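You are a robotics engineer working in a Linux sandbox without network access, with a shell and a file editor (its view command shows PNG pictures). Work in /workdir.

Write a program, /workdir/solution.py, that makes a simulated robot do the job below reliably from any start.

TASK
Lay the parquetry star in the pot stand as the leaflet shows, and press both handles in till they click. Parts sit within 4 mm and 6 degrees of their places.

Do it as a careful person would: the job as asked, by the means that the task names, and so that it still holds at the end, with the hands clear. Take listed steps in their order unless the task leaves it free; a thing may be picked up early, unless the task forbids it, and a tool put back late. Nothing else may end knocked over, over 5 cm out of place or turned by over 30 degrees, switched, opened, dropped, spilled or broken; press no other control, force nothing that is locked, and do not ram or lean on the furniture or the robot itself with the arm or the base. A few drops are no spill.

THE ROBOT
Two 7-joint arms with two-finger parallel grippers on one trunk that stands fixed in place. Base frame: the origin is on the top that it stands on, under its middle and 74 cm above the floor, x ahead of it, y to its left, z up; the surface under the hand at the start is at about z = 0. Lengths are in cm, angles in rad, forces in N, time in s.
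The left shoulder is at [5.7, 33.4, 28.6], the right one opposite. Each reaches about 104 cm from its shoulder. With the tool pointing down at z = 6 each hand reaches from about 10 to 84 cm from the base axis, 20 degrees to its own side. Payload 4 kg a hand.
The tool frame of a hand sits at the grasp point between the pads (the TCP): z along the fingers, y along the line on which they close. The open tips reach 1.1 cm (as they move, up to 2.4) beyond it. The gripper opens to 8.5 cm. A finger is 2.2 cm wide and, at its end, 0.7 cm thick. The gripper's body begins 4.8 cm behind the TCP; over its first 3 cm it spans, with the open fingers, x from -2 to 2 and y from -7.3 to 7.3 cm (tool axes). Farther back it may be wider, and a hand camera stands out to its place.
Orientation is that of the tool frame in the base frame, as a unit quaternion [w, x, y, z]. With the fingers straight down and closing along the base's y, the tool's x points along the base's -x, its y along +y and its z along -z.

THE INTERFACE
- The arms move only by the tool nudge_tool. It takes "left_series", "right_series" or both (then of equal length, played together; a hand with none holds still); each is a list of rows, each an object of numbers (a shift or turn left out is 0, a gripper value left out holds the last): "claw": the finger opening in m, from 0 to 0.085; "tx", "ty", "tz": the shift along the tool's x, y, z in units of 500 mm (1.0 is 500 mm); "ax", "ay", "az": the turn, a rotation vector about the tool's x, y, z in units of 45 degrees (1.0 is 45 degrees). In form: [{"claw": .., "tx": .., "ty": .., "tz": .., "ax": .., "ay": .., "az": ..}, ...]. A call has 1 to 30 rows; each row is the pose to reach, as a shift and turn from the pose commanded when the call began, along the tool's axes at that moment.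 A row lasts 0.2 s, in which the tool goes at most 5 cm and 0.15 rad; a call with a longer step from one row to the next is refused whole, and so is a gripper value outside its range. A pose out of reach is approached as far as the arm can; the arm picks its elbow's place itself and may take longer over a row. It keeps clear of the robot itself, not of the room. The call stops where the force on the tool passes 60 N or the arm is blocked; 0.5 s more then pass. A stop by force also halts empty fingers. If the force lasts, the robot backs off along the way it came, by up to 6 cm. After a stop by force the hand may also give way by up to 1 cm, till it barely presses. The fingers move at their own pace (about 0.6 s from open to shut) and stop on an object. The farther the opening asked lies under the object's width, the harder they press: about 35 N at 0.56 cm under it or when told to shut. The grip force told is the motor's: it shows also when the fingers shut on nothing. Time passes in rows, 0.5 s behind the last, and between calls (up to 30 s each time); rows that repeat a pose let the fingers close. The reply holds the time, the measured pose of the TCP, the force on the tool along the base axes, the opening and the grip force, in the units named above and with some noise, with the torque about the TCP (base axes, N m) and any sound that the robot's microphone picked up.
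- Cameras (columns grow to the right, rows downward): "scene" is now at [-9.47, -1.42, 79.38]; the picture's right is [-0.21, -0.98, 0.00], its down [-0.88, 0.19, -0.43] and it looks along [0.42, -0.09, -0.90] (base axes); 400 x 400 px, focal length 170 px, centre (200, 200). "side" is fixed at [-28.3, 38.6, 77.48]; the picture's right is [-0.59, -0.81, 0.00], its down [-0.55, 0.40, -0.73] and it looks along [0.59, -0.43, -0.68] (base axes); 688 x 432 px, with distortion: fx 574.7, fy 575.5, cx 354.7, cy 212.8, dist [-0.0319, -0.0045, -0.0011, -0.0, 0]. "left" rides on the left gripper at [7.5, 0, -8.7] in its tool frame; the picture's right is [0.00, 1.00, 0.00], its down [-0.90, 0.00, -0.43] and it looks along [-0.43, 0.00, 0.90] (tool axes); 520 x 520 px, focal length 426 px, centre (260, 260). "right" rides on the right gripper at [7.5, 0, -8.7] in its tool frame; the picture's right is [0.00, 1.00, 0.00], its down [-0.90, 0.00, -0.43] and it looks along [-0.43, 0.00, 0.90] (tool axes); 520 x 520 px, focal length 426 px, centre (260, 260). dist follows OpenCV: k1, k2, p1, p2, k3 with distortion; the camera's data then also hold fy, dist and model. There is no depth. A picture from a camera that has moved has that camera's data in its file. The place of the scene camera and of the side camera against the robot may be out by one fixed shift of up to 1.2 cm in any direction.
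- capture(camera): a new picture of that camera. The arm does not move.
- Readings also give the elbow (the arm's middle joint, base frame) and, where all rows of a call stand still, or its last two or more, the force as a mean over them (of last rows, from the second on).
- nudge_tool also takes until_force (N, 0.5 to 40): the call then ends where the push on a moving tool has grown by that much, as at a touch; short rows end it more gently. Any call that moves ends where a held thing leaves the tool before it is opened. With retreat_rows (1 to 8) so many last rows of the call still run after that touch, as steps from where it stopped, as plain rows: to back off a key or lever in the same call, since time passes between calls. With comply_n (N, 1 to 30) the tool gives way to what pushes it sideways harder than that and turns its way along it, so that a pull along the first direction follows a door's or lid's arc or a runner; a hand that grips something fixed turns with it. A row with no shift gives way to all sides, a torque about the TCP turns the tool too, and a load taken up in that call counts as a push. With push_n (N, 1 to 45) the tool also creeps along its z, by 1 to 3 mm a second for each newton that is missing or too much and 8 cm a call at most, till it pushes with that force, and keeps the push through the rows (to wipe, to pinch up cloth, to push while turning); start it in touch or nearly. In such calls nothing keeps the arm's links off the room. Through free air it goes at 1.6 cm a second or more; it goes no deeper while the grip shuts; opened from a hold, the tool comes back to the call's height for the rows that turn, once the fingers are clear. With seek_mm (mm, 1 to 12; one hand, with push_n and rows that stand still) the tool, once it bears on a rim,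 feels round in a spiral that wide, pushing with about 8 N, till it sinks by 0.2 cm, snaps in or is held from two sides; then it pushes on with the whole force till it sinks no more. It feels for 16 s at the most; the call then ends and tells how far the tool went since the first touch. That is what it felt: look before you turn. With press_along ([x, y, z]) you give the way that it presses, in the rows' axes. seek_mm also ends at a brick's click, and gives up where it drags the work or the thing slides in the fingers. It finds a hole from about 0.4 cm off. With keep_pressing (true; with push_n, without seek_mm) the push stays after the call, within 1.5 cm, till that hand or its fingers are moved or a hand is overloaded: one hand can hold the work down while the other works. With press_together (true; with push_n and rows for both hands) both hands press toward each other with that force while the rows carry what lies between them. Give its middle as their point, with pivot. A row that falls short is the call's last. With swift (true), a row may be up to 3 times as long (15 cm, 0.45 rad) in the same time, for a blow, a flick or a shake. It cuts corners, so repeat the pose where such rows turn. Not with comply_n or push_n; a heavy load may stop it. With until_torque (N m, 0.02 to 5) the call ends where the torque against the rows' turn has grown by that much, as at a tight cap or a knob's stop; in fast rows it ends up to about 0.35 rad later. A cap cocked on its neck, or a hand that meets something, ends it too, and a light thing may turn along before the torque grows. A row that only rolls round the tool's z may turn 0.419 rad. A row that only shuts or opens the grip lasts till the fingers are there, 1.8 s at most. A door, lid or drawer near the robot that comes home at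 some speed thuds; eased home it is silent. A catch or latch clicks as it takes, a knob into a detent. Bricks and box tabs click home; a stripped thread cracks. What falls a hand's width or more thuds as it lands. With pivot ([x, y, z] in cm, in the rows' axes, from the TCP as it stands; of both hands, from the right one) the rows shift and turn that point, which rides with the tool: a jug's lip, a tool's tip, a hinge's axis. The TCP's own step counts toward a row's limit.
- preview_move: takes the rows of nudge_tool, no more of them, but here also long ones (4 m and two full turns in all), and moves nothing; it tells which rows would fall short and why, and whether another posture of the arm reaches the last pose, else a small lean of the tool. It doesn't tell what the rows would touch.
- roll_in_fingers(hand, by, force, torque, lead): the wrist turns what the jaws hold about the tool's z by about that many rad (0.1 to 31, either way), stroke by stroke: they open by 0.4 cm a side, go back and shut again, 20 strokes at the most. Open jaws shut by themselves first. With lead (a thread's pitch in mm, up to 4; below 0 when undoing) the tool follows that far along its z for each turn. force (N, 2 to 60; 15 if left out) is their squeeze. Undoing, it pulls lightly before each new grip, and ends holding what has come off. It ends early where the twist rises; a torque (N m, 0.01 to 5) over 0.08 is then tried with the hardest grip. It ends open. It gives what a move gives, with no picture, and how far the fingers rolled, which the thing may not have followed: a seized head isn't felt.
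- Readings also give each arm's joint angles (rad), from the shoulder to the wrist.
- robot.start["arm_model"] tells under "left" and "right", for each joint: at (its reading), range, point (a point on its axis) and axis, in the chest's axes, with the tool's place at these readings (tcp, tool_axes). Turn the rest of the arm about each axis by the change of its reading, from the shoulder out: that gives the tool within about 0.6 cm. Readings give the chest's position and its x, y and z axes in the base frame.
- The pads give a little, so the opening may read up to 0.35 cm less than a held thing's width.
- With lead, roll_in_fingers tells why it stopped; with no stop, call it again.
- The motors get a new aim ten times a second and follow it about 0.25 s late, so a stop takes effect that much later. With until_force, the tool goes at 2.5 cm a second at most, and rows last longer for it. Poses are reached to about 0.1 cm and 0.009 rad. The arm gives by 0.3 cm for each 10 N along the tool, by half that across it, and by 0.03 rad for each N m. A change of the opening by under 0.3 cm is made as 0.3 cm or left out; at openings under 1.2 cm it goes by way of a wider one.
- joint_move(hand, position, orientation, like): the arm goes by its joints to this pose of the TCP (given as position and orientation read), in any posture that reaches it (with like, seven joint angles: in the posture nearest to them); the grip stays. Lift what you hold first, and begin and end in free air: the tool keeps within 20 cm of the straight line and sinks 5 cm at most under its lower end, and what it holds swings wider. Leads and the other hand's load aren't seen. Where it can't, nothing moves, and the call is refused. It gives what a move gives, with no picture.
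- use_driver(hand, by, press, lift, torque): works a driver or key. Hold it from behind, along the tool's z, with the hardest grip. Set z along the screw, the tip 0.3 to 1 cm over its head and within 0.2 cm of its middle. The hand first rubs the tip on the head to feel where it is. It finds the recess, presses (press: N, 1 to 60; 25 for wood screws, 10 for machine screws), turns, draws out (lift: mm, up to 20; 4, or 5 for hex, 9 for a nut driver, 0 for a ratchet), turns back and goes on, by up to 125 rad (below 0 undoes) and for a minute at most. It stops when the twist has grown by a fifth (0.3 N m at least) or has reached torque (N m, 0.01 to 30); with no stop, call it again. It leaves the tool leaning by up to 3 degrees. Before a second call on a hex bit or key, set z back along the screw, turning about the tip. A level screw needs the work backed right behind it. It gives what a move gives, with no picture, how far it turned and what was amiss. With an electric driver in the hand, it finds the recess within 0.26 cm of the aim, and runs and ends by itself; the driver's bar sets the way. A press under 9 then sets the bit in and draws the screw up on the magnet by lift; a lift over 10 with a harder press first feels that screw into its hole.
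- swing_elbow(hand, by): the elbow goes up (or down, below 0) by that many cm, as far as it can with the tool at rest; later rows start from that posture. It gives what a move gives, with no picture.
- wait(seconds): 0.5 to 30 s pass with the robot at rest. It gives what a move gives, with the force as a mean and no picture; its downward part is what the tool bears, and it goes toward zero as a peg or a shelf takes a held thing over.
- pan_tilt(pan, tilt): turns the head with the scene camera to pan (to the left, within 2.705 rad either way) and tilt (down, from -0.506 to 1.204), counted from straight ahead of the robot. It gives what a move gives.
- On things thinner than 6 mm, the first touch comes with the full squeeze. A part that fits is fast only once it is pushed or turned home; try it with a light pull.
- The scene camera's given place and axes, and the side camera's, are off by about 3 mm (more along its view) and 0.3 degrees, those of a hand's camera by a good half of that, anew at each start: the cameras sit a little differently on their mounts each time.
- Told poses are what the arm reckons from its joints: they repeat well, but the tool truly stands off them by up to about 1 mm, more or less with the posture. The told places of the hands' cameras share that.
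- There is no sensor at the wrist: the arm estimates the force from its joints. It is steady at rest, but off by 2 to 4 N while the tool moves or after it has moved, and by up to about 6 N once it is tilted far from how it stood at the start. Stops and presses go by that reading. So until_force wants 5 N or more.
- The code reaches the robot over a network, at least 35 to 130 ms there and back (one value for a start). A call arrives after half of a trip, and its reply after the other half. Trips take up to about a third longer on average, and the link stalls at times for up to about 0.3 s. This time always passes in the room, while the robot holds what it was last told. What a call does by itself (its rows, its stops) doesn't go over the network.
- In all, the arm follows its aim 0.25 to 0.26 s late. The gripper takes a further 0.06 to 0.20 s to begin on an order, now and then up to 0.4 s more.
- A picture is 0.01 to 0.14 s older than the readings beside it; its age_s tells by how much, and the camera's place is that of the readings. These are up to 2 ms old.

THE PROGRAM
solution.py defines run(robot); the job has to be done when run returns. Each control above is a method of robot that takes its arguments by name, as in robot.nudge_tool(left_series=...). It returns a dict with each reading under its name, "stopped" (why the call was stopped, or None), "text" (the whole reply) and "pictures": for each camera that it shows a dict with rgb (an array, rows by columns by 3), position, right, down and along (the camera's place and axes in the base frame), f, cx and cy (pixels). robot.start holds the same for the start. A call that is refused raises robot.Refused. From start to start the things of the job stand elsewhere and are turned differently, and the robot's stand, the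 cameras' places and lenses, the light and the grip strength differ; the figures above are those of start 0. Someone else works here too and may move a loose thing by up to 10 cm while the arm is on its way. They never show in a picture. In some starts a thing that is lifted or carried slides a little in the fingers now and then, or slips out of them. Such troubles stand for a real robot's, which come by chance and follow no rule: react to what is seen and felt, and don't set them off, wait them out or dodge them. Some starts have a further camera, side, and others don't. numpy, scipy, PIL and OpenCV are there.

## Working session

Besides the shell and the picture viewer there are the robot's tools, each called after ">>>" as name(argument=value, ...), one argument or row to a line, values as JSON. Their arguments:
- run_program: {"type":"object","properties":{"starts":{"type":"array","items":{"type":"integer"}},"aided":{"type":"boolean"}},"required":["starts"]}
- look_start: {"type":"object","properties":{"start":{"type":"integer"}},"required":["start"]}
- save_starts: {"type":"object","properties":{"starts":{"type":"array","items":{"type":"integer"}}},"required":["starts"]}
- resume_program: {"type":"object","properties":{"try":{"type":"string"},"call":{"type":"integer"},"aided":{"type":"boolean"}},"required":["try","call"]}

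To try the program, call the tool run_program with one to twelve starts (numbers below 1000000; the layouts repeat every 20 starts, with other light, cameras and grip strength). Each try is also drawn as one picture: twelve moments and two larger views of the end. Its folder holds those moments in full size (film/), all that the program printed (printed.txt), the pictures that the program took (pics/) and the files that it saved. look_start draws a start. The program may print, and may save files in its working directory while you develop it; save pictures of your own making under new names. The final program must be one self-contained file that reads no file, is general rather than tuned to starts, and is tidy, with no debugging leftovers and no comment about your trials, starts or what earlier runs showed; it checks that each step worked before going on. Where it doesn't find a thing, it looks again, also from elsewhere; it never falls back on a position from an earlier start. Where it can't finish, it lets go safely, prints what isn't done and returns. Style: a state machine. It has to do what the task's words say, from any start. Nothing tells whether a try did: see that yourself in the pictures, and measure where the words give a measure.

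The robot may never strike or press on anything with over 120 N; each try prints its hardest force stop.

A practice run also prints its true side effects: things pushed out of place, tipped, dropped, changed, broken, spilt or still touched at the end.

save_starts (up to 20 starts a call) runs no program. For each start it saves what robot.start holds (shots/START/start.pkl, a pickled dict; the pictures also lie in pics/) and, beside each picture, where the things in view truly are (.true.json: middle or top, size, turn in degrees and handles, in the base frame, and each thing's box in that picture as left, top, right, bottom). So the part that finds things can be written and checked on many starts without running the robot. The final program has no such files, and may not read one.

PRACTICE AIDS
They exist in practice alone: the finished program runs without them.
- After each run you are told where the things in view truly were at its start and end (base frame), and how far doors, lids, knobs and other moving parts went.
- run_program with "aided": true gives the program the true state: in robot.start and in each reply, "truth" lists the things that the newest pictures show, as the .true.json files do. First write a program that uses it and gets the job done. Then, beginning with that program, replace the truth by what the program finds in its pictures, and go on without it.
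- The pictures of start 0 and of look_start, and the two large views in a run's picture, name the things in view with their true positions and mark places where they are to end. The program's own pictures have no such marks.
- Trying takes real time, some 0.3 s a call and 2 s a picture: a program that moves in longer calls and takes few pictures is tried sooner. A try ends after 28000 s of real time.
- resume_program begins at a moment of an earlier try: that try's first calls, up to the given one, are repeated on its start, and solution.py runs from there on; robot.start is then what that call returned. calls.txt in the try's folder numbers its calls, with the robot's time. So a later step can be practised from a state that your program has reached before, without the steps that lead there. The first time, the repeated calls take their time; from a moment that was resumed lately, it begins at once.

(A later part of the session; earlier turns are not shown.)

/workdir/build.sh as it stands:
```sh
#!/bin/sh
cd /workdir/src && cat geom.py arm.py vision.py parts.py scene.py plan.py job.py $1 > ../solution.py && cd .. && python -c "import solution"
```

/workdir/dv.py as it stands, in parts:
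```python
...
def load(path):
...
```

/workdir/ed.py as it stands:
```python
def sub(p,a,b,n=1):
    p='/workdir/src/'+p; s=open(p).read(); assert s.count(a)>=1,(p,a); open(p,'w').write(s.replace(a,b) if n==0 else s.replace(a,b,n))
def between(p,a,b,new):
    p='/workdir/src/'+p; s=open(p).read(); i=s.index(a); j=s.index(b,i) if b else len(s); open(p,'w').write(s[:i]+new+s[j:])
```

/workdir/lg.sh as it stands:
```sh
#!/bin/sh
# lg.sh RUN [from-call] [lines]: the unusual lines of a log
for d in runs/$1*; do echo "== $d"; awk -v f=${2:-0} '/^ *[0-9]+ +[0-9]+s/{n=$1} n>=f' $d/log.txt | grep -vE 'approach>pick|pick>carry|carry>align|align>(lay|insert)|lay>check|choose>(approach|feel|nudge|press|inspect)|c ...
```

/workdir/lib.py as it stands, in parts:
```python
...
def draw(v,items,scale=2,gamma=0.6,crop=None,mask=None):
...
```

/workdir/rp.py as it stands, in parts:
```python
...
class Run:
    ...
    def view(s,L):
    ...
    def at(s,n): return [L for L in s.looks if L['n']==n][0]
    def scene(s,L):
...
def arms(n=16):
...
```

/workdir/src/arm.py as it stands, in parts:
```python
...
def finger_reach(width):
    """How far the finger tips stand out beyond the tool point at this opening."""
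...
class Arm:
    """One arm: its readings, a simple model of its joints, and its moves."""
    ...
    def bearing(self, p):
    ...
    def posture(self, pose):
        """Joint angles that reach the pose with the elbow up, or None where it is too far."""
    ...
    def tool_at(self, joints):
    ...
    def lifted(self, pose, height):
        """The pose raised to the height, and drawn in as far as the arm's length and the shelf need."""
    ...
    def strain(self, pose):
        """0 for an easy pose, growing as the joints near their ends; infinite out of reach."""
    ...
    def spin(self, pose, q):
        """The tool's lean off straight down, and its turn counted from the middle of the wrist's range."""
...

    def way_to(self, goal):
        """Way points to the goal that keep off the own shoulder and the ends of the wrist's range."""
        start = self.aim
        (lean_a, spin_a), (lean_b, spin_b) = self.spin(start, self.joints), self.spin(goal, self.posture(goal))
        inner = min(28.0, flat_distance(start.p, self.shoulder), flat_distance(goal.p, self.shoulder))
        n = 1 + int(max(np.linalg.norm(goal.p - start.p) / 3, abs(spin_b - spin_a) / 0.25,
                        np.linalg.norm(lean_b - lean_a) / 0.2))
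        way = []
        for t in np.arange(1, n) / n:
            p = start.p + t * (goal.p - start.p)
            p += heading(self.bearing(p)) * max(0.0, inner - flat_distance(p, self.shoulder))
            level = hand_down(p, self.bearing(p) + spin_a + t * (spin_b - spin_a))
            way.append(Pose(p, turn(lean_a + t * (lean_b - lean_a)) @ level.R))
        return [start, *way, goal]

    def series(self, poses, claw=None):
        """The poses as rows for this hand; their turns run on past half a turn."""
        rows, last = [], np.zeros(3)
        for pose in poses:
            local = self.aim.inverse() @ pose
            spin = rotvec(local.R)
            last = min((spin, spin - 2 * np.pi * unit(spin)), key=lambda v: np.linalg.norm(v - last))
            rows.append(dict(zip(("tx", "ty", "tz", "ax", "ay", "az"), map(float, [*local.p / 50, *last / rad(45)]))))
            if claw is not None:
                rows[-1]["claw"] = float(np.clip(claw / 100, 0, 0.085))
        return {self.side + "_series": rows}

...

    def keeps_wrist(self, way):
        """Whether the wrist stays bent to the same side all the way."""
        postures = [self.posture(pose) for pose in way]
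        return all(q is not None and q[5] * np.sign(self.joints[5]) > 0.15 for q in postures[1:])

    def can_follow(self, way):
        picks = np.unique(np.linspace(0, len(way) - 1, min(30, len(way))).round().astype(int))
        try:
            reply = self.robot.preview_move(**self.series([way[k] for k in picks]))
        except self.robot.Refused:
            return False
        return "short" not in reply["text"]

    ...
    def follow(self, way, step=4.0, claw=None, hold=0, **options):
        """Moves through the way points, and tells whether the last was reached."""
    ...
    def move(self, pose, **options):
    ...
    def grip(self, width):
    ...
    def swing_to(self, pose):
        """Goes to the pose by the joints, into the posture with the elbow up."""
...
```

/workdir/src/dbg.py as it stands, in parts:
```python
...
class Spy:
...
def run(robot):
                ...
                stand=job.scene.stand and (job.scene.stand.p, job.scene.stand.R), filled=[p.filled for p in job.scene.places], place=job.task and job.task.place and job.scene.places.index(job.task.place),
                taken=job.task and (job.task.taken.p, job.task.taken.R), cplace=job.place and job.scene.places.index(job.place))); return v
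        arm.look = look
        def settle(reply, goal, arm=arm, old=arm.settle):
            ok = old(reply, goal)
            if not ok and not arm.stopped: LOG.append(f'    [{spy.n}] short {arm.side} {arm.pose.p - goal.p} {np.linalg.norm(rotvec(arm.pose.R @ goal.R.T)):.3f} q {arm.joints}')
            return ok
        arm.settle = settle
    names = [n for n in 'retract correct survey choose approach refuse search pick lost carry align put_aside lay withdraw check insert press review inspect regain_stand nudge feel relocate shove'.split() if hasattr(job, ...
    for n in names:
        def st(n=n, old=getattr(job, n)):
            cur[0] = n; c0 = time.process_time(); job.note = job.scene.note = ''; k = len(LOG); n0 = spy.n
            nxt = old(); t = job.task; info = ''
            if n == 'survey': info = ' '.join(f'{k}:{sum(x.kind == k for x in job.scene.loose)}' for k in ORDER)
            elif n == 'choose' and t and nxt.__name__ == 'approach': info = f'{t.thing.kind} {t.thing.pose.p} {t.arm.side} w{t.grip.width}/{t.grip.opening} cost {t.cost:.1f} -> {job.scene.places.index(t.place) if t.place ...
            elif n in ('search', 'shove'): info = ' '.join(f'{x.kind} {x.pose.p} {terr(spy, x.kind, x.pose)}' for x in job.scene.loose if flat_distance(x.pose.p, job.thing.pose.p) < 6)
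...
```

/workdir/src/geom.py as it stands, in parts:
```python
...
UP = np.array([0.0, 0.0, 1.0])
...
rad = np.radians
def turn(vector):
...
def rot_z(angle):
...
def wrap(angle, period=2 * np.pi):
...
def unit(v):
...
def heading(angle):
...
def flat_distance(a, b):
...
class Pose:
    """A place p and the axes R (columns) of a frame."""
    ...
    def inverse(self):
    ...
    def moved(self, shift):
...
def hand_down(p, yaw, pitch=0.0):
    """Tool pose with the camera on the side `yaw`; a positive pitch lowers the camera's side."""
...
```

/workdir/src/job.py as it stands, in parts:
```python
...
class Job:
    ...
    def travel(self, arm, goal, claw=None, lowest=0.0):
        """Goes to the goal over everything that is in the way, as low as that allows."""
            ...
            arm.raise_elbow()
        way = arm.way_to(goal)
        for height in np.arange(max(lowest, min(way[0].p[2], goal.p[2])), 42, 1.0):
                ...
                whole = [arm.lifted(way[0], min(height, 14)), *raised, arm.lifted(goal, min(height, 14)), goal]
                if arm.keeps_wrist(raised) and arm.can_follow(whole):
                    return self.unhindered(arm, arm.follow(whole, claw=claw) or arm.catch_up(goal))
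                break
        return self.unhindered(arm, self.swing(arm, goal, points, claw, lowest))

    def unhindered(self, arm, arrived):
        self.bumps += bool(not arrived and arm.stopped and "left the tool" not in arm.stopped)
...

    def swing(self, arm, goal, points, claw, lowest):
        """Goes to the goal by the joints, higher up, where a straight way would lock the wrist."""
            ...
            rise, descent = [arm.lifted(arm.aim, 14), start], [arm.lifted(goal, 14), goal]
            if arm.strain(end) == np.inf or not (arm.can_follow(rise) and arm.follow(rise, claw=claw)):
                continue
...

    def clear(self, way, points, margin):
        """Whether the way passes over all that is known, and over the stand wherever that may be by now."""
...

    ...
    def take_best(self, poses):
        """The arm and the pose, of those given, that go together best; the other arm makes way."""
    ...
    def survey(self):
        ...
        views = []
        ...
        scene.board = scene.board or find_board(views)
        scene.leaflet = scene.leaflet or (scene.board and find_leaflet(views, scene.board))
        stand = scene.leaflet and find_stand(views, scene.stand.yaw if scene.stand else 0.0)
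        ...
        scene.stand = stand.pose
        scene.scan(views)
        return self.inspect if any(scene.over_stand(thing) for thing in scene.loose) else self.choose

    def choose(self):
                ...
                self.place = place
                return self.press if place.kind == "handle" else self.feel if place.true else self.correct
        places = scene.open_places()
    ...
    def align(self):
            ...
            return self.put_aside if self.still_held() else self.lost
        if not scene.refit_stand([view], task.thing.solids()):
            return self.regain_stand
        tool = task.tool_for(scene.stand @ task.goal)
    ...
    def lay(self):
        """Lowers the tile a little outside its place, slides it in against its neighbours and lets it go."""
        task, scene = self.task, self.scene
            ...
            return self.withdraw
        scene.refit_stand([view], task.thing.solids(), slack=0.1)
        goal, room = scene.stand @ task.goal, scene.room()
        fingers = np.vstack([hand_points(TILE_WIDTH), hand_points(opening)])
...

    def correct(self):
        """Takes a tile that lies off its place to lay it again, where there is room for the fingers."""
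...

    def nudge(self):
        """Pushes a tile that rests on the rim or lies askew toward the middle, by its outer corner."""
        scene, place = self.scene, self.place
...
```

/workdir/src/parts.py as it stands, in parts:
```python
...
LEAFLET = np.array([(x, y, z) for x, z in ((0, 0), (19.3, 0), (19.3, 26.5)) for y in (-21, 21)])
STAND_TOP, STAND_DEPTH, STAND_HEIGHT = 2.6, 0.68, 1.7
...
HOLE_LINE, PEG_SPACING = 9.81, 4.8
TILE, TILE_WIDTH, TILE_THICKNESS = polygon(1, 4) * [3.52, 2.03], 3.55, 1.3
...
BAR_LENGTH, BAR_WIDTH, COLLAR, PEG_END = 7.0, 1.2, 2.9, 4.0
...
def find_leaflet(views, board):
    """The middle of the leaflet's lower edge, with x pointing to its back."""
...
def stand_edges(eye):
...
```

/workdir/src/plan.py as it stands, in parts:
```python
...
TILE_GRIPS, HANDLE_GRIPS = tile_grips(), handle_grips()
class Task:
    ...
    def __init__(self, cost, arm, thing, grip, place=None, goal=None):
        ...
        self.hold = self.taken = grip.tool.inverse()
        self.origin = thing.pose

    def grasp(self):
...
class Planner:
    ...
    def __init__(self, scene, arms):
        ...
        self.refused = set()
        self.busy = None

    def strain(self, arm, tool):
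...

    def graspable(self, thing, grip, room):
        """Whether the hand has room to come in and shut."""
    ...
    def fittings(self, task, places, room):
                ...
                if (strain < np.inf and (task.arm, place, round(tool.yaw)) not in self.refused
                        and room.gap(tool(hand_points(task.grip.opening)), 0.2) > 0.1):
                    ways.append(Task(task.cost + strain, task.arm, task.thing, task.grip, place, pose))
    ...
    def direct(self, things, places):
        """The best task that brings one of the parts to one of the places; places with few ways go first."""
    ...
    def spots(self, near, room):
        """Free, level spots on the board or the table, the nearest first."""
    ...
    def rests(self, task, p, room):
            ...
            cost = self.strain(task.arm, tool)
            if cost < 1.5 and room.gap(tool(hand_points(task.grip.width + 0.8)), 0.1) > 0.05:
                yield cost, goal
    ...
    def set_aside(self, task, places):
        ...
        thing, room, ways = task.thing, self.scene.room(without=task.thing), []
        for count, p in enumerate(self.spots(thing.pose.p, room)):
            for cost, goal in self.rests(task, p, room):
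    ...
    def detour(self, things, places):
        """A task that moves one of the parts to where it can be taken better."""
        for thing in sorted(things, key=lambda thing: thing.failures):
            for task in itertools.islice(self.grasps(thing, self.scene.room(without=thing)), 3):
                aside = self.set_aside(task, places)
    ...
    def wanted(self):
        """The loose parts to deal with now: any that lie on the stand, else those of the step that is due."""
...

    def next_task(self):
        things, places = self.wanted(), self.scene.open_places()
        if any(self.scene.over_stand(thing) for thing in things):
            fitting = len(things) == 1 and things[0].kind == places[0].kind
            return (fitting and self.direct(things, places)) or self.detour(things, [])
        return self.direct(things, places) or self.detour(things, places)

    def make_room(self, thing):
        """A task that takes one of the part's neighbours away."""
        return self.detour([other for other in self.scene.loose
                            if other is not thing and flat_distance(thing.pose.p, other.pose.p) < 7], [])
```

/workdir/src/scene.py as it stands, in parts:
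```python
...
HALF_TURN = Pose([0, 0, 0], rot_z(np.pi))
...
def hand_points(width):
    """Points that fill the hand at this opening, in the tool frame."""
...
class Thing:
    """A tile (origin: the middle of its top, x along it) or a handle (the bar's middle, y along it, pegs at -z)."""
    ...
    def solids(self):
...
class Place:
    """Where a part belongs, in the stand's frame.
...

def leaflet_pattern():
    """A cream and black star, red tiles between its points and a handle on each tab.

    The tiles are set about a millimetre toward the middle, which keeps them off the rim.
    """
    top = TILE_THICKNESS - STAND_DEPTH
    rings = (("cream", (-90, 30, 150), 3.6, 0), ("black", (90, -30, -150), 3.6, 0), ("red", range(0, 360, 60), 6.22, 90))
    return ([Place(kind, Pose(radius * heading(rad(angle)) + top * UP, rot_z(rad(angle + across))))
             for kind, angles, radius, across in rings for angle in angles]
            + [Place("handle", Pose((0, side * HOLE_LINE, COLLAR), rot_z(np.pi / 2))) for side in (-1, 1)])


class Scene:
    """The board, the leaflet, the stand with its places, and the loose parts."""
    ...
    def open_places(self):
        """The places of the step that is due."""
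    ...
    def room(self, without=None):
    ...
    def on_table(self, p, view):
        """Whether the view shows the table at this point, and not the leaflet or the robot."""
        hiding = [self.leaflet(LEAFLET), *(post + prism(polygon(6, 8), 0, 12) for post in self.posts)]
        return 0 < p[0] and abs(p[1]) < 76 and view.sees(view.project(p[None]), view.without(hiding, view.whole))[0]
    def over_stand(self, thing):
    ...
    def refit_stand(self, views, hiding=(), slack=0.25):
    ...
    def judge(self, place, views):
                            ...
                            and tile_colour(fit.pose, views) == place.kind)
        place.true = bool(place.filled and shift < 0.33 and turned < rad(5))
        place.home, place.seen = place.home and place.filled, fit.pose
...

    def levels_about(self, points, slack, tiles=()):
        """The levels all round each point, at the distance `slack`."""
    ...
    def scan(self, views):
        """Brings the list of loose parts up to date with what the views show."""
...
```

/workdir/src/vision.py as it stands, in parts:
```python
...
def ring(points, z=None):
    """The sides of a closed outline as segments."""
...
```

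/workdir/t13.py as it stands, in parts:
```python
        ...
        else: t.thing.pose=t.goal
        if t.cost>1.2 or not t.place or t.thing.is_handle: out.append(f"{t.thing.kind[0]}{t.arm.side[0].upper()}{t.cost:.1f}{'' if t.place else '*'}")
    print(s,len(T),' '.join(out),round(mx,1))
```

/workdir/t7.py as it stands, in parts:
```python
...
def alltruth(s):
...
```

```bash
cd /workdir && grep -E "choose>approach|lay>|check>|feel>" runs/019_start218/log.txt | cut -c1-190 | sed -E 's/ cpu.*//; s/ +/ /g' | head -64
```

```text
 38 53s choose>approach cream [35.68 6.6 2.16] right w3.55/4.7 cost 0.2 -> 1 q3 -1.32 
 54 99s lay>check hold [ 0.01 -0.01 0.02] [0.25 0.67 0.07] stand [ 26.91 -10.01 2.51] 0.2 hold match 0.90 0.91
 61 106s check>choose err [-0.02 0.03 -0.13] yaw 0.1 tilt 0.0/0 m 0.98 off [-0.06 0.07 0.31] yaw -0.5
 67 116s feel>choose err [-0.02 0.03 -0.13] yaw 0.1 tilt 0.0/0 high -0.04 F [-1. -0.9 7.7]
 73 116s choose>approach cream [27.07 27.79 1.82] left w3.55/4.7 cost 0.9 -> 0 q3 0.68 
 83 133s choose>approach cream [ 18.13 -33.66 2.2 ] left w3.55/4.7 cost 1.2 -> 0 q3 0.03 
 97 167s lay>check hold [-0.03 -0.03 0.04] [ 0.46 0.53 -0.67] stand [27.07 -9.89 2.51] 0.2 hold match 0.94 0.83
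 110 173s check>choose err [-0.02 0.07 -0.11] yaw -0.0 tilt 0.0/0 m 0.95 off [0.05 0.1 0.35] yaw -0.4
 116 180s feel>choose err [-0.02 0.07 -0.11] yaw -0.0 tilt 0.0/0 high -0.05 F [0.9 0.4 5.6]
 121 180s choose>approach cream [27.13 27.71 1.85] right w3.55/4.7 cost 1.5 -> 2 q3 1.07 
 140 229s lay>check hold [ 0.01 -0. 0.04] [0.07 0.76 0.44] stand [ 26.91 -10. 2.55] -0.0 hold match 0.82 0.94
 153 235s check>choose err [ 0.01 0.02 -0.1 ] yaw -0.1 tilt 0.0/0 m 0.96 off [ 0.08 -0.02 0.22] yaw -0.7
 159 242s feel>choose err [ 0.01 0.02 -0.1 ] yaw -0.1 tilt 0.0/0 high -0.04 F [-0.8 1.6 7.7]
 164 242s choose>approach black [ 35.73 -33.64 2.22] right w3.55/4.7 cost 0.3 -> 3 q3 -0.12 
 182 275s lay>check hold [-0.08 0.01 -0.02] [-0.08 -0.13 0.19] stand [ 26.97 -10.02 2.62] -0.1 hold match 0.74 0.76
 190 281s check>choose err [-0.09 -0.23 -0.09] yaw -2.9 tilt 0.0/0 m 0.92 off [ 0.25 -0.06 0.18] yaw 2.9
 196 290s feel>choose err [-0.09 -0.23 -0.09] yaw -2.9 tilt 0.0/0 high -0.03 F [-0.8 0. 7.5]
 201 290s choose>approach black [15.84 5.91 2.19] right w3.55/4.7 cost 0.5 -> 4 q3 -0.06 
 221 320s lay>check hold [-0.04 -0. 0. ] [0.16 0.46 0.29] stand [ 26.95 -10. 2.56] -0.3 hold match 0.67 0.71
 230 326s check>choose err [-0.1 0.02 -0.1 ] yaw 0.0 tilt 0.0/0 m 0.87 off [ 0.05 -0.01 0.14] yaw 0.5
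 236 333s feel>choose err [-0. 0.12 -0.1 ] yaw 0.0 tilt 0.0/0 high -0.02 F [-1.4 2.3 7. ]
 241 333s choose>approach black [ 26.94 -26.97 2.2 ] left w3.55/4.7 cost 0.6 -> 5 q3 1.14 
 261 372s lay>check hold [-0.02 -0.01 0.02] [-0.25 0.84 -0.22] stand [26.95 -9.94 2.59] -0.0 hold match 0.79 0.79
 269 378s check>choose err [-0.03 -0.01 -0.07] yaw 0.1 tilt 0.0/0 m 0.91 off [-0.05 0.06 0.17] yaw -0.7
 275 390s feel>choose err [-0.03 -0.01 -0.07] yaw 0.1 tilt 0.0/0 high -0.03 F [0.5 0.5 5.5]
 281 390s choose>approach red [26.88 7.11 2.24] left w3.55/4.7 cost 0.2 -> 7 q3 -0.39 
 296 417s lay>check hold [ 0.02 -0.04 0.02] [-0.26 0.54 -0.13] stand [27.05 -9.88 2.56] 0.2 hold match 0.92 0.92
 302 423s check>choose err [-0.02 0.04 -0.03] yaw 0.1 tilt 0.0/0 m 0.98 off [-0.18 -0.05 0.28] yaw -0.2
 308 432s feel>choose err [-0.02 0.04 -0.03] yaw 0.1 tilt 0.0/0 high -0.02 F [-0.6 1. 5. ]
 313 432s choose>approach red [ 35.7 -26.45 2.2 ] left w3.55/4.7 cost 0.2 -> 10 q3 -0.19 
 330 462s lay>check hold [-0.07 -0.07 -0.1 ] [-0.26 0.3 0.16] stand [27.07 -9.9 2.61] 0.0 hold match 0.82 0.94
 343 468s check>choose err [ 0.03 0.01 -0.02] yaw -0.9 tilt 0.0/0 m 0.98 off [0.12 0.03 0.28] yaw 0.8
 349 476s feel>choose err [ 0.03 0.01 -0.02] yaw -0.9 tilt 0.0/0 high -0.04 F [0.6 2. 5.9]
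 354 476s choose>approach red [ 27.04 -34.16 2.29] left w3.55/4.7 cost 0.3 -> 6 q3 -0.16 
 369 507s lay>check hold [-0. -0.14 0.14] [ 0.87 -3.48 -0.55] stand [27.16 -9.94 2.52] -0.2 hold match 0.96 0.92
 381 513s check>choose err [ 0.02 0.11 -0.06] yaw -0.0 tilt 0.0/0 m 0.98 off [-0.15 -0.03 0.46] yaw 1.0
 387 520s feel>choose err [ 0.02 0.11 -0.06] yaw -0.0 tilt 0.0/0 high -0.03 F [0. 1.8 5.4]
 392 520s choose>approach red [38.61 21.21 2.22] left w3.55/4.7 cost 0.3 -> 8 q3 -0.13 
 407 553s lay>check hold [-0.09 -0.04 0.31] [ 0.05 -4.61 0.11] stand [27.17 -9.8 2.5 ] -0.2 hold match 0.75 0.93
 420 559s check>choose err [-0.04 0.04 -0.06] yaw -1.0 tilt 0.0/0 m 0.93 off [-0.06 0.01 0.13] yaw 0.2
 426 566s feel>choose err [-0.04 0.04 -0.06] yaw -1.0 tilt 0.0/0 high -0.02 F [-0.7 1.5 5.2]
 431 566s choose>approach red [18.17 13.78 2.22] right w3.55/4.7 cost 0.7 -> 11 q3 0.89 
 450 605s lay>check hold [-0.05 -0.02 -0.06] [0.18 0.51 0.06] stand [26.98 -9.93 2.7 ] -0.0 hold match 0.94 0.94
 456 611s check>choose err [-0.12 -0.01 -0.09] yaw 1.1 tilt 0.0/0 m 0.92 off [0.08 0.02 0.14] yaw -0.8
 462 622s feel>choose err [-0.12 -0.01 -0.09] yaw 1.1 tilt 0.0/0 high -0.02 F [-1. -0.3 5.5]
 468 622s choose>approach red [ 18.21 -26.42 2.21] left w3.55/4.7 cost 1.3 -> 9 q3 0.99 
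 487 664s lay>check hold [-0. -0.03 -0.04] [ 0.16 0.92 -0.17] stand [ 27.28 -10.13 2.56] 0.0 hold match 0.79 0.93
 497 671s check>choose err [-0.1 0.16 -0.05] yaw 0.2 tilt 0.0/0 m 0.93 off [0.16 0.09 0.13] yaw -0.2
 504 680s feel>choose err [-0.1 0.16 -0.05] yaw 0.2 tilt 0.0/0 high -0.03 F [1. 1.3 6.6]
 527 717s check>choose err [-0.36 -0.04 -0.08] yaw 0.3 tilt 0.0/0 m 0.95 off [-0.47 0.1 0.18] yaw 0.3
 539 735s check>choose err [-0.26 -0.1 -0.08] yaw 0.1 tilt 0.0/0 m 0.95 off [-0.41 0.04 0.18] yaw 0.5
 551 752s check>choose err [-0.26 -0.08 -0.06] yaw 0.2 tilt 0.0/0 m 0.96 off [-0.41 0.04 0.18] yaw 0.3
 563 770s check>choose err [-0.36 -0.06 -0.06] yaw 0.3 tilt 0.0/0 m 0.95 off [-0.49 0.08 0.14] yaw -0.1
 579 783s choose>approach handle [31.12 23.21 1.51] right w7.0/8.3 cost 1.9 -> 13 q3 0.94 
 624 859s choose>approach handle [ 35.28 -40.25 1.49] right w7.0/8.3 cost 1.5 -> 12 q3 -0.64 
```

```bash
cd /workdir && cat > t17.py <<'EOF'
from u5 import *
R=Run('019_start219'); P=np.array([53.1,-18.8,1.9]); lf=ring(LEAFLET[[0,1,5,4]]); out=[]
for n in (0,665):
    Ls=[L for L in R.looks if L['n']>=n][:8]; V=[R.view(L) for L in Ls]; S=R.scene(R.looks[-1])
    f=find_leaflet(V,S.board); print(f.p,np.degrees(f.yaw))
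    out.append(draw(V[7],[(S.leaflet(lf),(0,255,0))],scale=1))
L=R.at(493) if 0 else None
R=Run('019_start218'); L=[L for L in R.looks if L['state']=='lay'][11]; v=R.view(L); S=R.scene(L)
th=Thing('red',v.tool@Pose(*L['hold'])); S.refit_stand([v],th.solids(),.1); print(S.stand.p)
out.append(draw(v,[(S.stand(stand_edges(S.stand.inverse()(v.camera.p))),(0,255,0))],scale=1))
cv2.imwrite('v/a.png',np.hstack(out))
EOF
python t17.py
```

```text
[52.07 -3.01  0.  ] -0.1464143087237528
[53.01 -3.02  0.  ] 2.2222950755751536
[ 27.28 -10.13   2.56]
```

View /workdir/v/a.png

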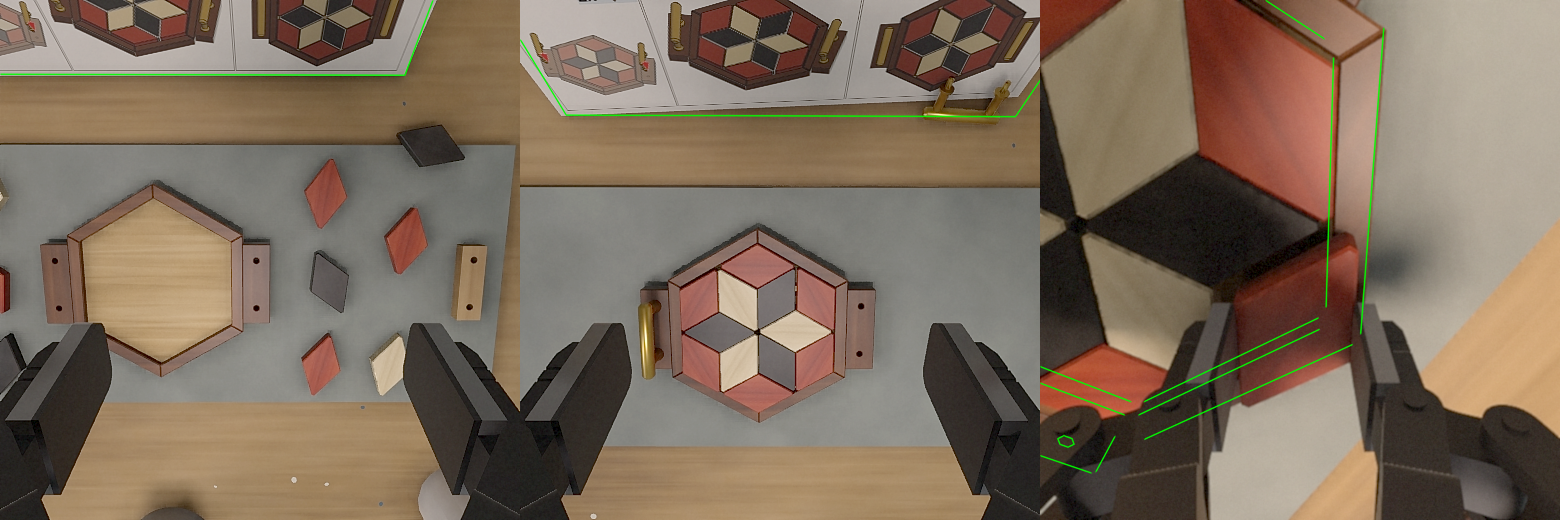

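```bash
cd /workdir && cat > t17.py <<'EOF'
from u5 import *
from multiprocessing import Pool
def one(name):
    R=Run(name); out=[]; anchor=None; tr=set()
    for L in R.looks:
        for t in L['truth']:
            if 'stand' in t['name']: tr.add((*t['centre'][:2],t['yaw'])); T=np.array(t['centre'][:2])
    for i,L in enumerate(R.looks):
        if L['state']=='align' and L['kind']!='handle' and R.looks[i+1]['state']=='lay':
            S=R.scene(L); A=S.stand; row=[L['side']=='left',*(A.p[:2]-T)]
            for s1,s2,chain in ((.25,.1,1),(.1,.1,0),(.05,.05,0),(.03,.03,0)):
                S.stand=A
                for M,s in ((L,s1),(R.looks[i+1],s2)):
                    v=R.view(M); th=Thing(M['kind'],v.tool@Pose(*R.looks[i+1]['hold']))
                    if not chain: S.stand=A
                    ok=S.refit_stand([v],th.solids(),s)
                row+=[*(S.stand.p[:2]-T),ok]
            out.append(row)
    return out,len(tr)
if __name__=='__main__':
    cv2.setNumThreads(1)
    names=[os.path.basename(d) for d in glob.glob('runs/019*')+glob.glob('runs/018*')]
    with Pool(2) as p: res=p.map(one,names)
    print([r[1] for r in res]); E=np.array([x for r in res for x in r[0]],float)
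    for side in (1,0):
        e=E[E[:,0]==side]
        for k,c in enumerate((1,3,6,9,12)): d=e[:,c:c+2]; print(side,k,d.mean(0),d.std(0),np.percentile(np.linalg.norm(d-d.mean(0),axis=1),[90,100]),e[:,c+2].mean() if k else '')
EOF
OMP_NUM_THREADS=1 python t17.py
```

```text
[1, 1, 1, 1, 2, 1, 1, 1, 1, 1, 1, 1, 1, 1, 1]
1 0 [-0.01  0.01] [0.06 0.07] [0.14 0.21] 
1 1 [0.02 0.02] [0.06 0.11] [0.18 0.29] 1.0
1 2 [0.01 0.02] [0.06 0.1 ] [0.17 0.25] 1.0
1 3 [0.01 0.02] [0.06 0.09] [0.15 0.29] 1.0
1 4 [0.01 0.02] [0.05 0.08] [0.14 0.25] 0.9848484848484849
0 0 [0.   0.01] [0.07 0.06] [0.14 0.23] 
0 1 [-0.01  0.02] [0.07 0.06] [0.13 0.3 ] 0.9904761904761905
0 2 [-0.01  0.01] [0.07 0.05] [0.13 0.19] 0.9904761904761905
0 3 [-0.01  0.01] [0.06 0.05] [0.13 0.19] 0.9904761904761905
0 4 [-0.01  0.02] [0.06 0.05] [0.11 0.18] 0.9809523809523809
```

```bash
cd /workdir && cat > e1.py <<'EOF'
from ed import *
# ways
between('arm.py','    def way_to(self','    def series(self','''    def way(self, start, joints, goal):
        """Way points to the goal that keep off the own shoulder and the ends of the wrist's range."""
        (lean_a, spin_a), (lean_b, spin_b) = self.spin(start, joints), self.spin(goal, self.posture(goal))
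        inner = min(28.0, flat_distance(start.p, self.shoulder), flat_distance(goal.p, self.shoulder))
        n = 1 + int(max(np.linalg.norm(goal.p - start.p) / 3, abs(spin_b - spin_a) / 0.25,
                        np.linalg.norm(lean_b - lean_a) / 0.2))
        way = []
        for t in np.arange(1, n) / n:
            p = start.p + t * (goal.p - start.p)
            p += heading(self.bearing(p)) * max(0.0, inner - flat_distance(p, self.shoulder))
            level = hand_down(p, self.bearing(p) + spin_a + t * (spin_b - spin_a))
            way.append(Pose(p, turn(lean_a + t * (lean_b - lean_a)) @ level.R))
        return [start, *way, goal]

    def keeps_wrist(self, way, joints, bend=0.15):
        """Whether the wrist stays bent to the same side all the way."""
        return all(q is not None and q[5] * np.sign(joints[5]) > bend for q in map(self.posture, way[1:]))

    def carries_low(self, start, goal):
        """Whether a straight way leads from one pose to the other, without a swing by the joints."""
        joints = self.posture(start)
        return self.keeps_wrist([self.lifted(pose, 9) for pose in self.way(start, joints, goal)], joints, 0.22)

''')
between('arm.py','''    def keeps_wrist(self, way):''','    def can_follow','')
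sub('job.py','way = arm.way_to(goal)','way = arm.way(arm.aim, arm.joints, goal)')
sub('job.py','arm.keeps_wrist(raised) and','arm.keeps_wrist(raised, arm.joints) and')
between('job.py','''        return self.unhindered(arm, self.swing(''','    def unhindered','''        if self.holding and arm is self.task.arm and not self.task.swings:
            return False
        return self.unhindered(arm, self.swing(arm, goal, points, claw, lowest))

''')
between('job.py','''            if arm.strain(end) == np.inf or not (arm.can_follow(rise)''','    def clear(self','''            if arm.strain(end) == np.inf or not arm.can_follow(rise):
                continue
            if arm.follow(rise, claw=claw):
                way = [arm.tool_at(joints) for joints in np.linspace(arm.joints, arm.posture(end), 25)]
                if max(map(arm.overreach, way)) < 1.5 and self.clear(way, points, 2.9) and arm.swing_to(end):
                    return arm.can_follow(descent) and arm.follow(descent)
            if arm.stopped:
                break
        return False

''')
# planner
sub('plan.py','''        self.origin = thing.pose
''','''        self.origin, self.swings = thing.pose, False
''')
sub('plan.py','''        self.busy = None
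''','''        self.busy, self.may_swing = None, False
''')
sub('plan.py','''    def graspable(self''','''    def carries(self, task, tool):
        """Whether the part can be carried to this tool pose; a swing is high, and the last resort."""
        return self.may_swing or task.arm.carries_low(task.grasp(), tool)

    def graspable(self''')
sub('plan.py','''hand_points(task.grip.opening)), 0.2) > 0.1):''','''hand_points(task.grip.opening)), 0.2) > 0.1 and self.carries(task, tool)):''')
sub('plan.py','''hand_points(task.grip.width + 0.8)), 0.1) > 0.05:''','''hand_points(task.grip.width + 0.8)), 0.1) > 0.05 and self.carries(task, tool):''')
sub('plan.py','''enumerate(self.spots(thing.pose.p, room)):''','''enumerate(itertools.islice(self.spots(thing.pose.p, room), 30)):''')
sub('plan.py','''self.scene.room(without=thing)), 3):''','''self.scene.room(without=thing)), 5):''')
between('plan.py','    def next_task(self','    def make_room','''    def next_task(self):
        things, places = self.wanted(), self.scene.open_places()
        astray = any(self.scene.over_stand(thing) for thing in things)
        fitting = not astray or (len(things) == 1 and things[0].kind == places[0].kind)
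        for self.may_swing in (False, True):
            task = (fitting and self.direct(things, places)) or self.detour(things, [] if astray else places)
            if task:
                task.swings = self.may_swing
                return task
        return None

''')
EOF
python e1.py && ./build.sh dbg.py && sed -i "s/{'' if t.place else '\*'}/{'' if t.place else '*'}{'SWING' if t.swings else ''}/" t13.py && OMP_NUM_THREADS=1 python t13.py
```

```text
0 16 hR1.7 hL0.7* hL1.8 2.0
1 16 hR1.6 hR2.7* hL2.2 2.0
2 16 cL1.6 rR1.3 hR0.1* hR1.7 hR0.4* hL1.7 1.6
3 16 hL1.7 hR1.7* hR1.7 1.9
4 16 rR1.2 hR1.7 hR0.4* hL2.1 1.9
5 16 hL1.6 hR1.9 1.8
6 16 cL4.8 rL1.6 rR0.6* rL1.3 hR1.8 hR0.7*SWING hL0.7SWING 15.3
7 16 rR1.3 hR1.6 hL2.0 2.1
8 16 hR1.6 hL1.7 1.7
9 16 rR1.4 hL1.6 hL1.6* hR1.8 1.8
10 16 rR1.3 hR1.6 hL2.1 1.8
11 16 hL4.1 hR1.9* hR1.5 1.8
12 16 cL1.6 hL1.7 hR0.8* hR1.6 1.6
13 16 rR1.3 hR0.1* hR1.7 hR0.4* hR1.9 2.0
14 16 rR1.3 hR1.8 hL2.8 2.2
15 16 rR1.3 hL2.0 hR1.9* hR1.7 2.4
16 16 rL1.4 hL1.6 hR1.7 1.9
17 16 hR0.7 hR1.6 2.1
18 16 cL1.6 rL1.3 hR1.9 hR2.0 1.8
19 16 hL2.4 hR0.4* hR1.7 2.5
```

```bash
cd /workdir && cat > t17.py <<'EOF'
from t7 import *
class R:
    def __init__(s,k): s.start=pickle.load(open(f'shots/{k}/start.pkl','rb'))
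for s in range(20):
  T=alltruth(s); r=R(s); A=[Arm(r,h) for h in('left','right')]
  sp=[t for t in T if 'stand' in t['name']][0]['centre']; st=Pose([*sp[:2],2.6]); row=[]
  for pl in leaflet_pattern()[12:]:
    out=[]
    for a in A:
      for gi,g in enumerate([g for g in HANDLE_GRIPS if g.fits][:3]):
        for h,pose in enumerate((pl.pose,pl.pose@HALF_TURN)):
          tool=st@pose@g.tool; c=max(a.strain(tool),a.strain(tool.moved(5*UP))); q=a.posture(tool)
          if c<np.inf and q[5]>0: out.append(f'{a.side[0]}{gi}{"+" if tool.R[1,2]>0 else "-"}')
    row.append(' '.join(out))
  print(s,sp[:2],A[0].shoulder,row)
EOF
python t17.py
```

```text
0 [32.0, -5.0] [ 6.   33.   28.59] ['r0- r1- r2+ r2-', 'l0+ l1+ l1- l2- r2+']
1 [32.0, -5.0] [ 6.  33.  28.6] ['r0- r1- r2+ r2-', 'l0+ l1+ l1- l2- r2+']
2 [27.0, -5.0] [ 6.01 33.01 28.59] ['r0- r1-', 'l0+ l1+']
3 [32.0, -5.0] [ 5.99 33.02 28.59] ['r0- r1- r2+ r2-', 'l0+ l1+ l1- l2- r2+']
4 [32.0, -10.0] [ 6.   33.01 28.59] ['r0- r1- r2-', 'l0+ l2- r0- r2+']
5 [32.0, 0.0] [ 6.   33.   28.59] ['r0- r1- r2+ r2-', 'l0+ l1+ l2+ l2-']
6 [27.0, -15.0] [ 6.   33.   28.59] ['', 'r0- r1-']
7 [32.0, -10.0] [ 5.99 33.   28.58] ['r0- r1- r2-', 'l0+ l2- r0- r2+']
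8 [32.0, -5.0] [ 5.99 32.99 28.58] ['r0- r1- r2+ r2-', 'l0+ l1+ l1- l2- r2+']
9 [32.0, 5.0] [ 5.99 32.99 28.57] ['l2- r0- r1+ r1- r2+', 'l0+ l1+ l2+ l2-']
10 [32.0, -10.0] [ 5.99 33.01 28.56] ['r0- r1- r2-', 'l0+ l2- r0- r2+']
11 [32.0, -5.0] [ 5.98 32.99 28.58] ['r0- r1- r2+ r2-', 'l0+ l1+ l1- l2- r2+']
12 [27.0, -5.0] [ 6.01 33.02 28.59] ['r0- r1-', 'l0+ l1+']
13 [32.0, -10.0] [ 6.   32.99 28.58] ['r0- r1- r2-', 'l0+ l2- r0- r2+']
14 [32.0, -10.0] [ 6.   33.   28.59] ['r0- r1- r2-', 'l0+ l2- r0- r2+']
15 [32.0, -10.0] [ 6.   33.   28.57] ['r0- r1- r2-', 'l0+ l2- r0- r2+']
16 [32.0, 0.0] [ 5.99 33.02 28.57] ['r0- r1- r2+ r2-', 'l0+ l1+ l2+ l2-']
17 [32.0, 0.0] [ 5.99 33.   28.59] ['r0- r1- r2+ r2-', 'l0+ l1+ l2+ l2-']
18 [27.0, -10.0] [ 6.   33.01 28.58] ['r2+', 'l0+ r0-']
19 [32.0, 0.0] [ 6.   33.   28.58] ['r0- r1- r2+ r2-', 'l0+ l1+ l2+ l2-']
```

```bash
cd /workdir && cat > e1.py <<'EOF'
from ed import *
sub('plan.py','''        for self.may_swing in (False, True):
            task = (fitting and self.direct(things, places)) or self.detour(things, [] if astray else places)
            if task:
                task.swings = self.may_swing
                return task
        return None
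''','''        for self.may_swing in (False, True):
            task = (fitting and self.direct(things, places)) or self.detour(things, [] if astray else places)
            if task:
                task.swings = self.may_swing
                break
        self.may_swing = False
        return task
''')
sub('plan.py','return self.may_swing or task.arm','return self.may_swing or task.swings or task.arm')
# pattern
between('scene.py','def leaflet_pattern','class Scene','''def leaflet_pattern():
    """A cream and black star, red tiles between its points and a handle on each tab."""
    top = TILE_THICKNESS - STAND_DEPTH
    rings = (("cream", (-90, 30, 150), 3.64, 0), ("black", (90, -30, -150), 3.64, 0),
             ("red", range(0, 360, 60), 6.3, 90))
    return ([Place(kind, Pose(radius * heading(rad(angle)) + top * UP, rot_z(rad(angle + across))))
             for kind, angles, radius, across in rings for angle in angles]
            + [Place("handle", Pose((0, side * HOLE_LINE, COLLAR), rot_z(np.pi / 2))) for side in (-1, 1)])


''')
sub('scene.py','shift < 0.33 and turned < rad(5))','shift < 0.28 + 0.02 * place.tries and turned < rad(4 + 0.3 * place.tries))')
sub('scene.py','hiding = [self.leaflet(LEAFLET), *(post','hiding = [self.leaflet(LEAFLET + (1.2, 0, 0)), *(post')
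sub('job.py','''        scene.leaflet = scene.leaflet or (scene.board and find_leaflet(views, scene.board))''','''        scene.leaflet = (scene.board and find_leaflet(views, scene.board)) or scene.leaflet''')
sub('job.py','''self.feel if place.true else self.correct''','''self.feel if place.true else self.slide''')
sub('job.py','''        if not scene.refit_stand([view], task.thing.solids()):
            return self.regain_stand''','''        if not scene.refit_stand([view], task.thing.solids(), slack=0.25 if task.thing.is_handle else 0.08):
            return self.regain_stand''')
sub('job.py','''        scene.refit_stand([view], task.thing.solids(), slack=0.1)
        goal, room = scene.stand @ task.goal, scene.room()''','''        scene.refit_stand([view], task.thing.solids(), slack=0.05)
        goal, room = scene.stand @ Pose(task.goal.p * [0.988, 0.988, 1], task.goal.R), scene.room()''')
sub('job.py','''"""Lowers the tile a little outside its place, slides it in against its neighbours and lets it go."""''','''"""Lowers the tile a little outside its place, slides it in till it is clear of the rim and lets it go."""''')
between('job.py','    def correct(self','    def nudge(self','''    def reach_over(self, p):
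        """Brings shut fingers just above the point, and gives the arm and the tool's pose that touches it."""
        yaws = self.planner.busy.aim.yaw + rad([0, 60, -60, 180])
        arm, touch = self.take_best([hand_down(p + finger_reach(0) * UP, yaw) for yaw in yaws])
        if not self.travel(arm, touch.moved(1.5 * UP), claw=0):
            return arm, None
        arm.grip(0)
        return arm, touch

    def slide(self):
        """Draws a tile that lies off its place there, with the finger tips pressing lightly on its top."""
        place = self.place
        place.tries += 1
        goal = self.scene.stand @ place.pose
        arm, touch = self.reach_over(np.append(place.seen.p[:2], STAND_TOP + place.pose.p[2]))
        if touch is None:
            return self.choose
        arm.move(touch.moved(-0.2 * UP), step=0.3, hold=2)
        shift, turned = (goal.p - place.seen.p) * [1, 1, 0], wrap(goal.yaw - place.seen.yaw, np.pi)
        arm.move(Pose(touch.p - 0.2 * UP + shift, rot_z(turned) @ touch.R), step=0.1, hold=1)
        arm.move(arm.aim.moved(2 * UP), step=1.0)
        place.home = False
        return self.check

    def feel(self):
        """Presses lightly on the tile's outer part, which seats it and tells whether it is down."""
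        place = self.place
        p = self.scene.stand(place.pose.p + (0.6 if place.kind == "red" else 1.2) * unit(place.pose.p * [1, 1, 0]))
        arm, touch = self.reach_over(np.append(p[:2], STAND_TOP + place.pose.p[2]))
        if touch is None:
            place.tries += 1
            return self.choose
        arm.move(touch.moved(-0.2 * UP), step=0.3, hold=2)
        place.home = arm.pose.p[2] - touch.p[2] < 0.2
        self.note = f"high {arm.pose.p[2] - touch.p[2]:.2f} F {arm.force}"
        arm.move(touch.moved(2 * UP), step=1.0)
        return self.choose if place.home else self.nudge

''')
sub('job.py','"""Pushes a tile that rests on the rim or lies askew toward','"""Pushes a tile that rests on the rim toward')
sub('dbg.py','relocate shove','relocate shove slide')
EOF
python e1.py && ./build.sh dbg.py && cat > t17.py <<'EOF'
from u5 import *
R=Run('019_start219'); P=np.array([53.1,-18.8,1.9])
Ls=[L for L in R.looks if L['n']>=665][:8]; V=[R.view(L) for L in Ls]; S=R.scene(Ls[-1]); S.leaflet=find_leaflet(V,S.board)
S.scan(V); print([(t.kind,t.pose.p,round(np.degrees(t.pose.tilt)),t.terms) for t in S.loose])
P=Planner(S,arms()); t=P.next_task(); print(t and (t.arm.side,t.cost,t.place,t.grip.width,t.grasp().p,t.grasp().R[:,2]))
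EOF
python t17.py; grep -n "" runs/019_start218/calls.txt | sed -n '509,520p' | cut -c1-100
```

```text
[('handle', array([ 52.04, -18.62,   0.62]), 142, (np.float64(0.7), 3, 0.79, 1.0, np.float64(0.81), np.float64(0.14)))]
('left', 2.097874660463085, None, 7.0, array([ 51.49, -18.6 ,   1.96]), array([ 0.04,  0.01, -1.  ]))
509:509 679.8 s nudge_tool
510:510 679.9 s preview_move
511:511 683.1 s nudge_tool
512:512 683.2 s capture
513:513 683.3 s preview_move
514:514 687.1 s nudge_tool
515:515 687.2 s capture
516:516 687.3 s preview_move
517:517 692.7 s nudge_tool
518:518 694.1 s nudge_tool
519:519 694.2 s capture
520:520 697.4 s swing_elbow
```

```bash
cd /workdir && cat > e1.py <<'EOF'
from ed import *
sub('scene.py','''    def levels_about(self''','''    def adopt_handles(self):
        """Counts a loose handle that stands with its pegs in a tab's holes as put there."""
        for place, thing in itertools.product(self.places, list(self.loose)):
            off = (self.stand @ place.pose).inverse() @ thing.pose
            if (place.kind == thing.kind == "handle" and np.linalg.norm(off.p) < 0.5 and off.tilt < rad(10)
                    and abs(wrap(off.yaw, np.pi)) < rad(5)):
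                self.loose.remove(thing)
                place.filled, place.true, place.home = True, True, False

    def levels_about(self''')
sub('job.py','''        scene.scan(views)
        self.inspected = True''','''        scene.scan(views)
        scene.adopt_handles()
        self.inspected = True''')
EOF
python e1.py && ./build.sh dbg.py
```

```text
(no output)
```

>>> resume_program(
  try="019_start219",
  call=665,
  aided=true,
)

```text
start 219: the program ran to its end; ended at 1253 s after 226 calls; force stops 3, the hardest at 72 N; side effects: none; picture: runs/020_start219/film.png
truly, at the start (base frame, cm): cream diamond middle [32.0, 24.3, 1.6], turned 24.0 degrees; black diamond middle [23.2, 16.5, 1.6], turned -14.0 degrees; cream diamond middle [23.2, -23.7, 1.6], turned -14.0 degrees; black diamond middle [32.0, -17.1, 1.6], turned 24.0 degrees; cream diamond middle [40.8, 16.5, 1.6], turned -8.0 degrees; black diamond middle [45.3, -26.4, 1.6], turned 70.0 degrees; red diamond middle [32.0, 17.1, 1.6], turned 24.0 degrees; red diamond middle [23.8, 26.9, 1.6], turned 69.0 degrees; red diamond middle [49.6, 22.7, 0.7], turned 168.0 degrees; red diamond middle [23.2, -16.5, 1.6], turned -14.0 degrees; red diamond middle [40.8, -16.5, 1.6], turned -8.0 degrees; red diamond middle [36.2, -24.6, 1.6], turned -11.0 degrees; bar handle middle [39.3, 37.7, 1.1], turned 145.0 degrees; bar handle middle [47.0, -40.7, 0.6], turned -176.0 degrees; parquetry leaflet middle [61.5, -2.8, 13.3], turned -90.0 degrees; pot stand middle [32.0, 0.0, 1.8], turned -90.0 degrees
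truly, at the end (base frame, cm): cream diamond middle [28.9, 1.8, 2.6], turned -30.0 degrees; black diamond middle [32.0, 3.6, 2.6], turned -90.0 degrees; cream diamond middle [32.1, -3.5, 2.6], turned -90.0 degrees; black diamond middle [35.2, -1.8, 2.6], turned -30.0 degrees; cream diamond middle [35.1, 1.8, 2.6], turned 30.0 degrees; black diamond middle [28.9, -1.8, 2.6], turned 30.0 degrees; red diamond middle [35.1, 5.5, 2.6], turned -30.0 degrees; red diamond middle [25.8, 0.0, 2.6], turned 90.0 degrees; red diamond middle [29.0, -5.4, 2.6], turned 150.0 degrees; red diamond middle [35.2, -5.4, 2.6], turned -150.0 degrees; red diamond middle [28.9, 5.5, 2.6], turned 29.0 degrees; red diamond middle [38.4, 0.0, 2.6], turned 90.0 degrees; bar handle middle [32.0, -9.8, 3.8], turned 90.0 degrees; bar handle middle [32.0, 9.8, 3.8], turned 90.0 degrees
The star is laid and both handles have clicked.
1253s sim 358s real {'retract': 1, 'survey': 1, 'inspect': 2, 'feel': 12, 'approach': 3, 'pick': 3, 'insert': 2, 'press': 2, 'put_aside': 1}
```

>>> resume_program(
  try="019_start218",
  call=519,
  aided=true,
)

```text
start 218: the program ran to its end; ended at 1083 s after 235 calls; force stops 0; side effects: none; picture: runs/021_start218/film.png
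truly, at the start (base frame, cm): cream diamond middle [27.1, 27.6, 1.2], turned 97.0 degrees; black diamond middle [15.9, 5.8, 1.6], turned -153.0 degrees; cream diamond middle [18.2, -33.7, 1.6], turned -14.0 degrees; black diamond middle [27.0, -27.1, 1.6], turned 24.0 degrees; cream diamond middle [35.8, 6.5, 1.6], turned -8.0 degrees; black diamond middle [35.8, -33.7, 1.6], turned -8.0 degrees; red diamond middle [27.0, 7.1, 1.6], turned 24.0 degrees; red diamond middle [18.2, 13.7, 1.6], turned -14.0 degrees; red diamond middle [38.7, 21.1, 1.6], turned -63.0 degrees; red diamond middle [18.2, -26.5, 1.6], turned -14.0 degrees; red diamond middle [35.8, -26.5, 1.6], turned -8.0 degrees; red diamond middle [27.0, -34.3, 1.6], turned 24.0 degrees; bar handle middle [32.6, 24.0, 1.5], turned -150.0 degrees; bar handle middle [34.3, -41.7, 1.5], turned 54.0 degrees; parquetry leaflet middle [54.0, -9.3, 13.3], turned -96.0 degrees; pot stand middle [27.0, -10.0, 1.8], turned -90.0 degrees
truly, at the end (base frame, cm): cream diamond middle [24.0, -8.2, 2.6], turned -30.0 degrees; black diamond middle [30.2, -11.8, 2.6], turned 150.0 degrees; cream diamond middle [27.1, -13.7, 2.6], turned -90.0 degrees; black diamond middle [23.9, -11.8, 2.6], turned 30.0 degrees; cream diamond middle [30.2, -8.2, 2.6], turned 30.0 degrees; black diamond middle [27.1, -6.4, 2.6], turned 90.0 degrees; red diamond middle [30.2, -4.5, 2.6], turned -30.0 degrees; red diamond middle [30.3, -15.4, 2.6], turned 30.0 degrees; red diamond middle [24.0, -4.5, 2.6], turned -149.0 degrees; red diamond middle [20.8, -10.1, 2.6], turned -90.0 degrees; red diamond middle [23.9, -15.4, 2.6], turned -30.0 degrees; red diamond middle [33.3, -10.0, 2.6], turned -89.0 degrees; bar handle middle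 [27.0, -0.2, 3.8], turned 90.0 degrees; bar handle middle [27.1, -19.8, 3.8], turned -90.0 degrees
The star is laid and both handles have clicked.
1083s sim 329s real {'retract': 1, 'survey': 1, 'inspect': 3, 'feel': 12, 'slide': 1, 'approach': 2, 'pick': 2, 'insert': 2, 'press': 2}
```

```bash
cd /workdir && ./lg.sh 020_start219 0 50 | grep -v "short right \[.*0\.00. q"; grep -E "choose>appr" runs/020_start219/log.txt | cut -c1-160; grep -E "slide|check" runs/021_start218/log.txt | cut -c1-170
```

```text
== runs/020_start219
   0   898s retract>survey  
   2   934s survey>inspect cream:3 black:3 red:6 handle:2 
  33   983s inspect>choose tttttttttttt..[] m 0.96 off [0.17 0.06 0.08] yaw -0.4
 127  1111s insert>choose  hold [0.07 0.05 0.11] [-0.16  0.41 -0.13] stand [31.91 -0.04  2.59] 0.2 
 136  1132s press>choose  
    [143] nudge_tool row 10 (right hand): touch
    [148] nudge_tool stopped=None heard=snap F=[-0.4, 1.4, -0.4] [-4.3, -4.1, 23.3]
 157  1153s pick>put_aside  width 1.21/1.2
 162  1159s put_aside>choose  hold match 0.93 0.93
    [174] short left [-0.14 -0.03  0.38] 0.006 q [ 1.18  1.09 -0.45  0.81  0.78  1.66  0.81]
 189  1207s insert>choose  hold [-0.04 -0.09  0.1 ] [ 0.66 -0.65  0.32] stand [31.91 -0.07  2.6 ] -0.2 
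 200  1225s press>choose  
    [206] nudge_tool row 11 (left hand): touch
    [208] short left [0.13 0.02 0.38] 0.002 q [ 0.32  0.53 -0.55  2.12  0.48  0.61  0.36]
    [209] short left [ 0.12 -0.04  0.57] 0.004 q [ 0.32  0.53 -0.55  2.12  0.48  0.61  0.36]
    [210] nudge_tool stopped=None heard=snap F=[-3.3, 1.8, 19.1] [0.5, 1.5, 2.8]
    [210] short left [ 0.01 -0.01  0.68] 0.000 q [ 0.33  0.53 -0.55  2.12  0.49  0.61  0.35]
    [211] short left [ 0.01  0.06 -0.7 ] 0.004 q [ 0.26  0.46 -0.62  2.08  0.41  0.71  0.43]
 211  1240s inspect>choose DDDDDDDDDDDDDD[] m 0.96 off [ 0.1  -0.01  0.06] yaw -0.5
 222  1240s choose>finish  
 108  1067s choose>approach handle [38.79 36.25  1.04] right w7.0/8.3 cost 2.1 -> 12 q3 -0.48  cpu 0.0
 149  1132s choose>approach handle [ 52.68 -27.86   0.59] right w1.2/2.8 cost 0.4 -> [ 40.   -21.93   1.55] q3 -0.85  cpu 0.9
 168  1159s choose>approach handle [ 39.98 -21.94   1.61] left w7.0/8.3 cost 1.6 -> 13 q3 0.69  cpu 0.0
  68   820s choose>slide   cpu 0.0
  68   828s slide>check   cpu 0.0
  74   834s check>choose err [-0.05 -0.14 -0.11] yaw 0.3 tilt 0.0/0 m 0.80 off [-0.09 -0.04  0.3 ] yaw -0.6 cpu 0.2
```

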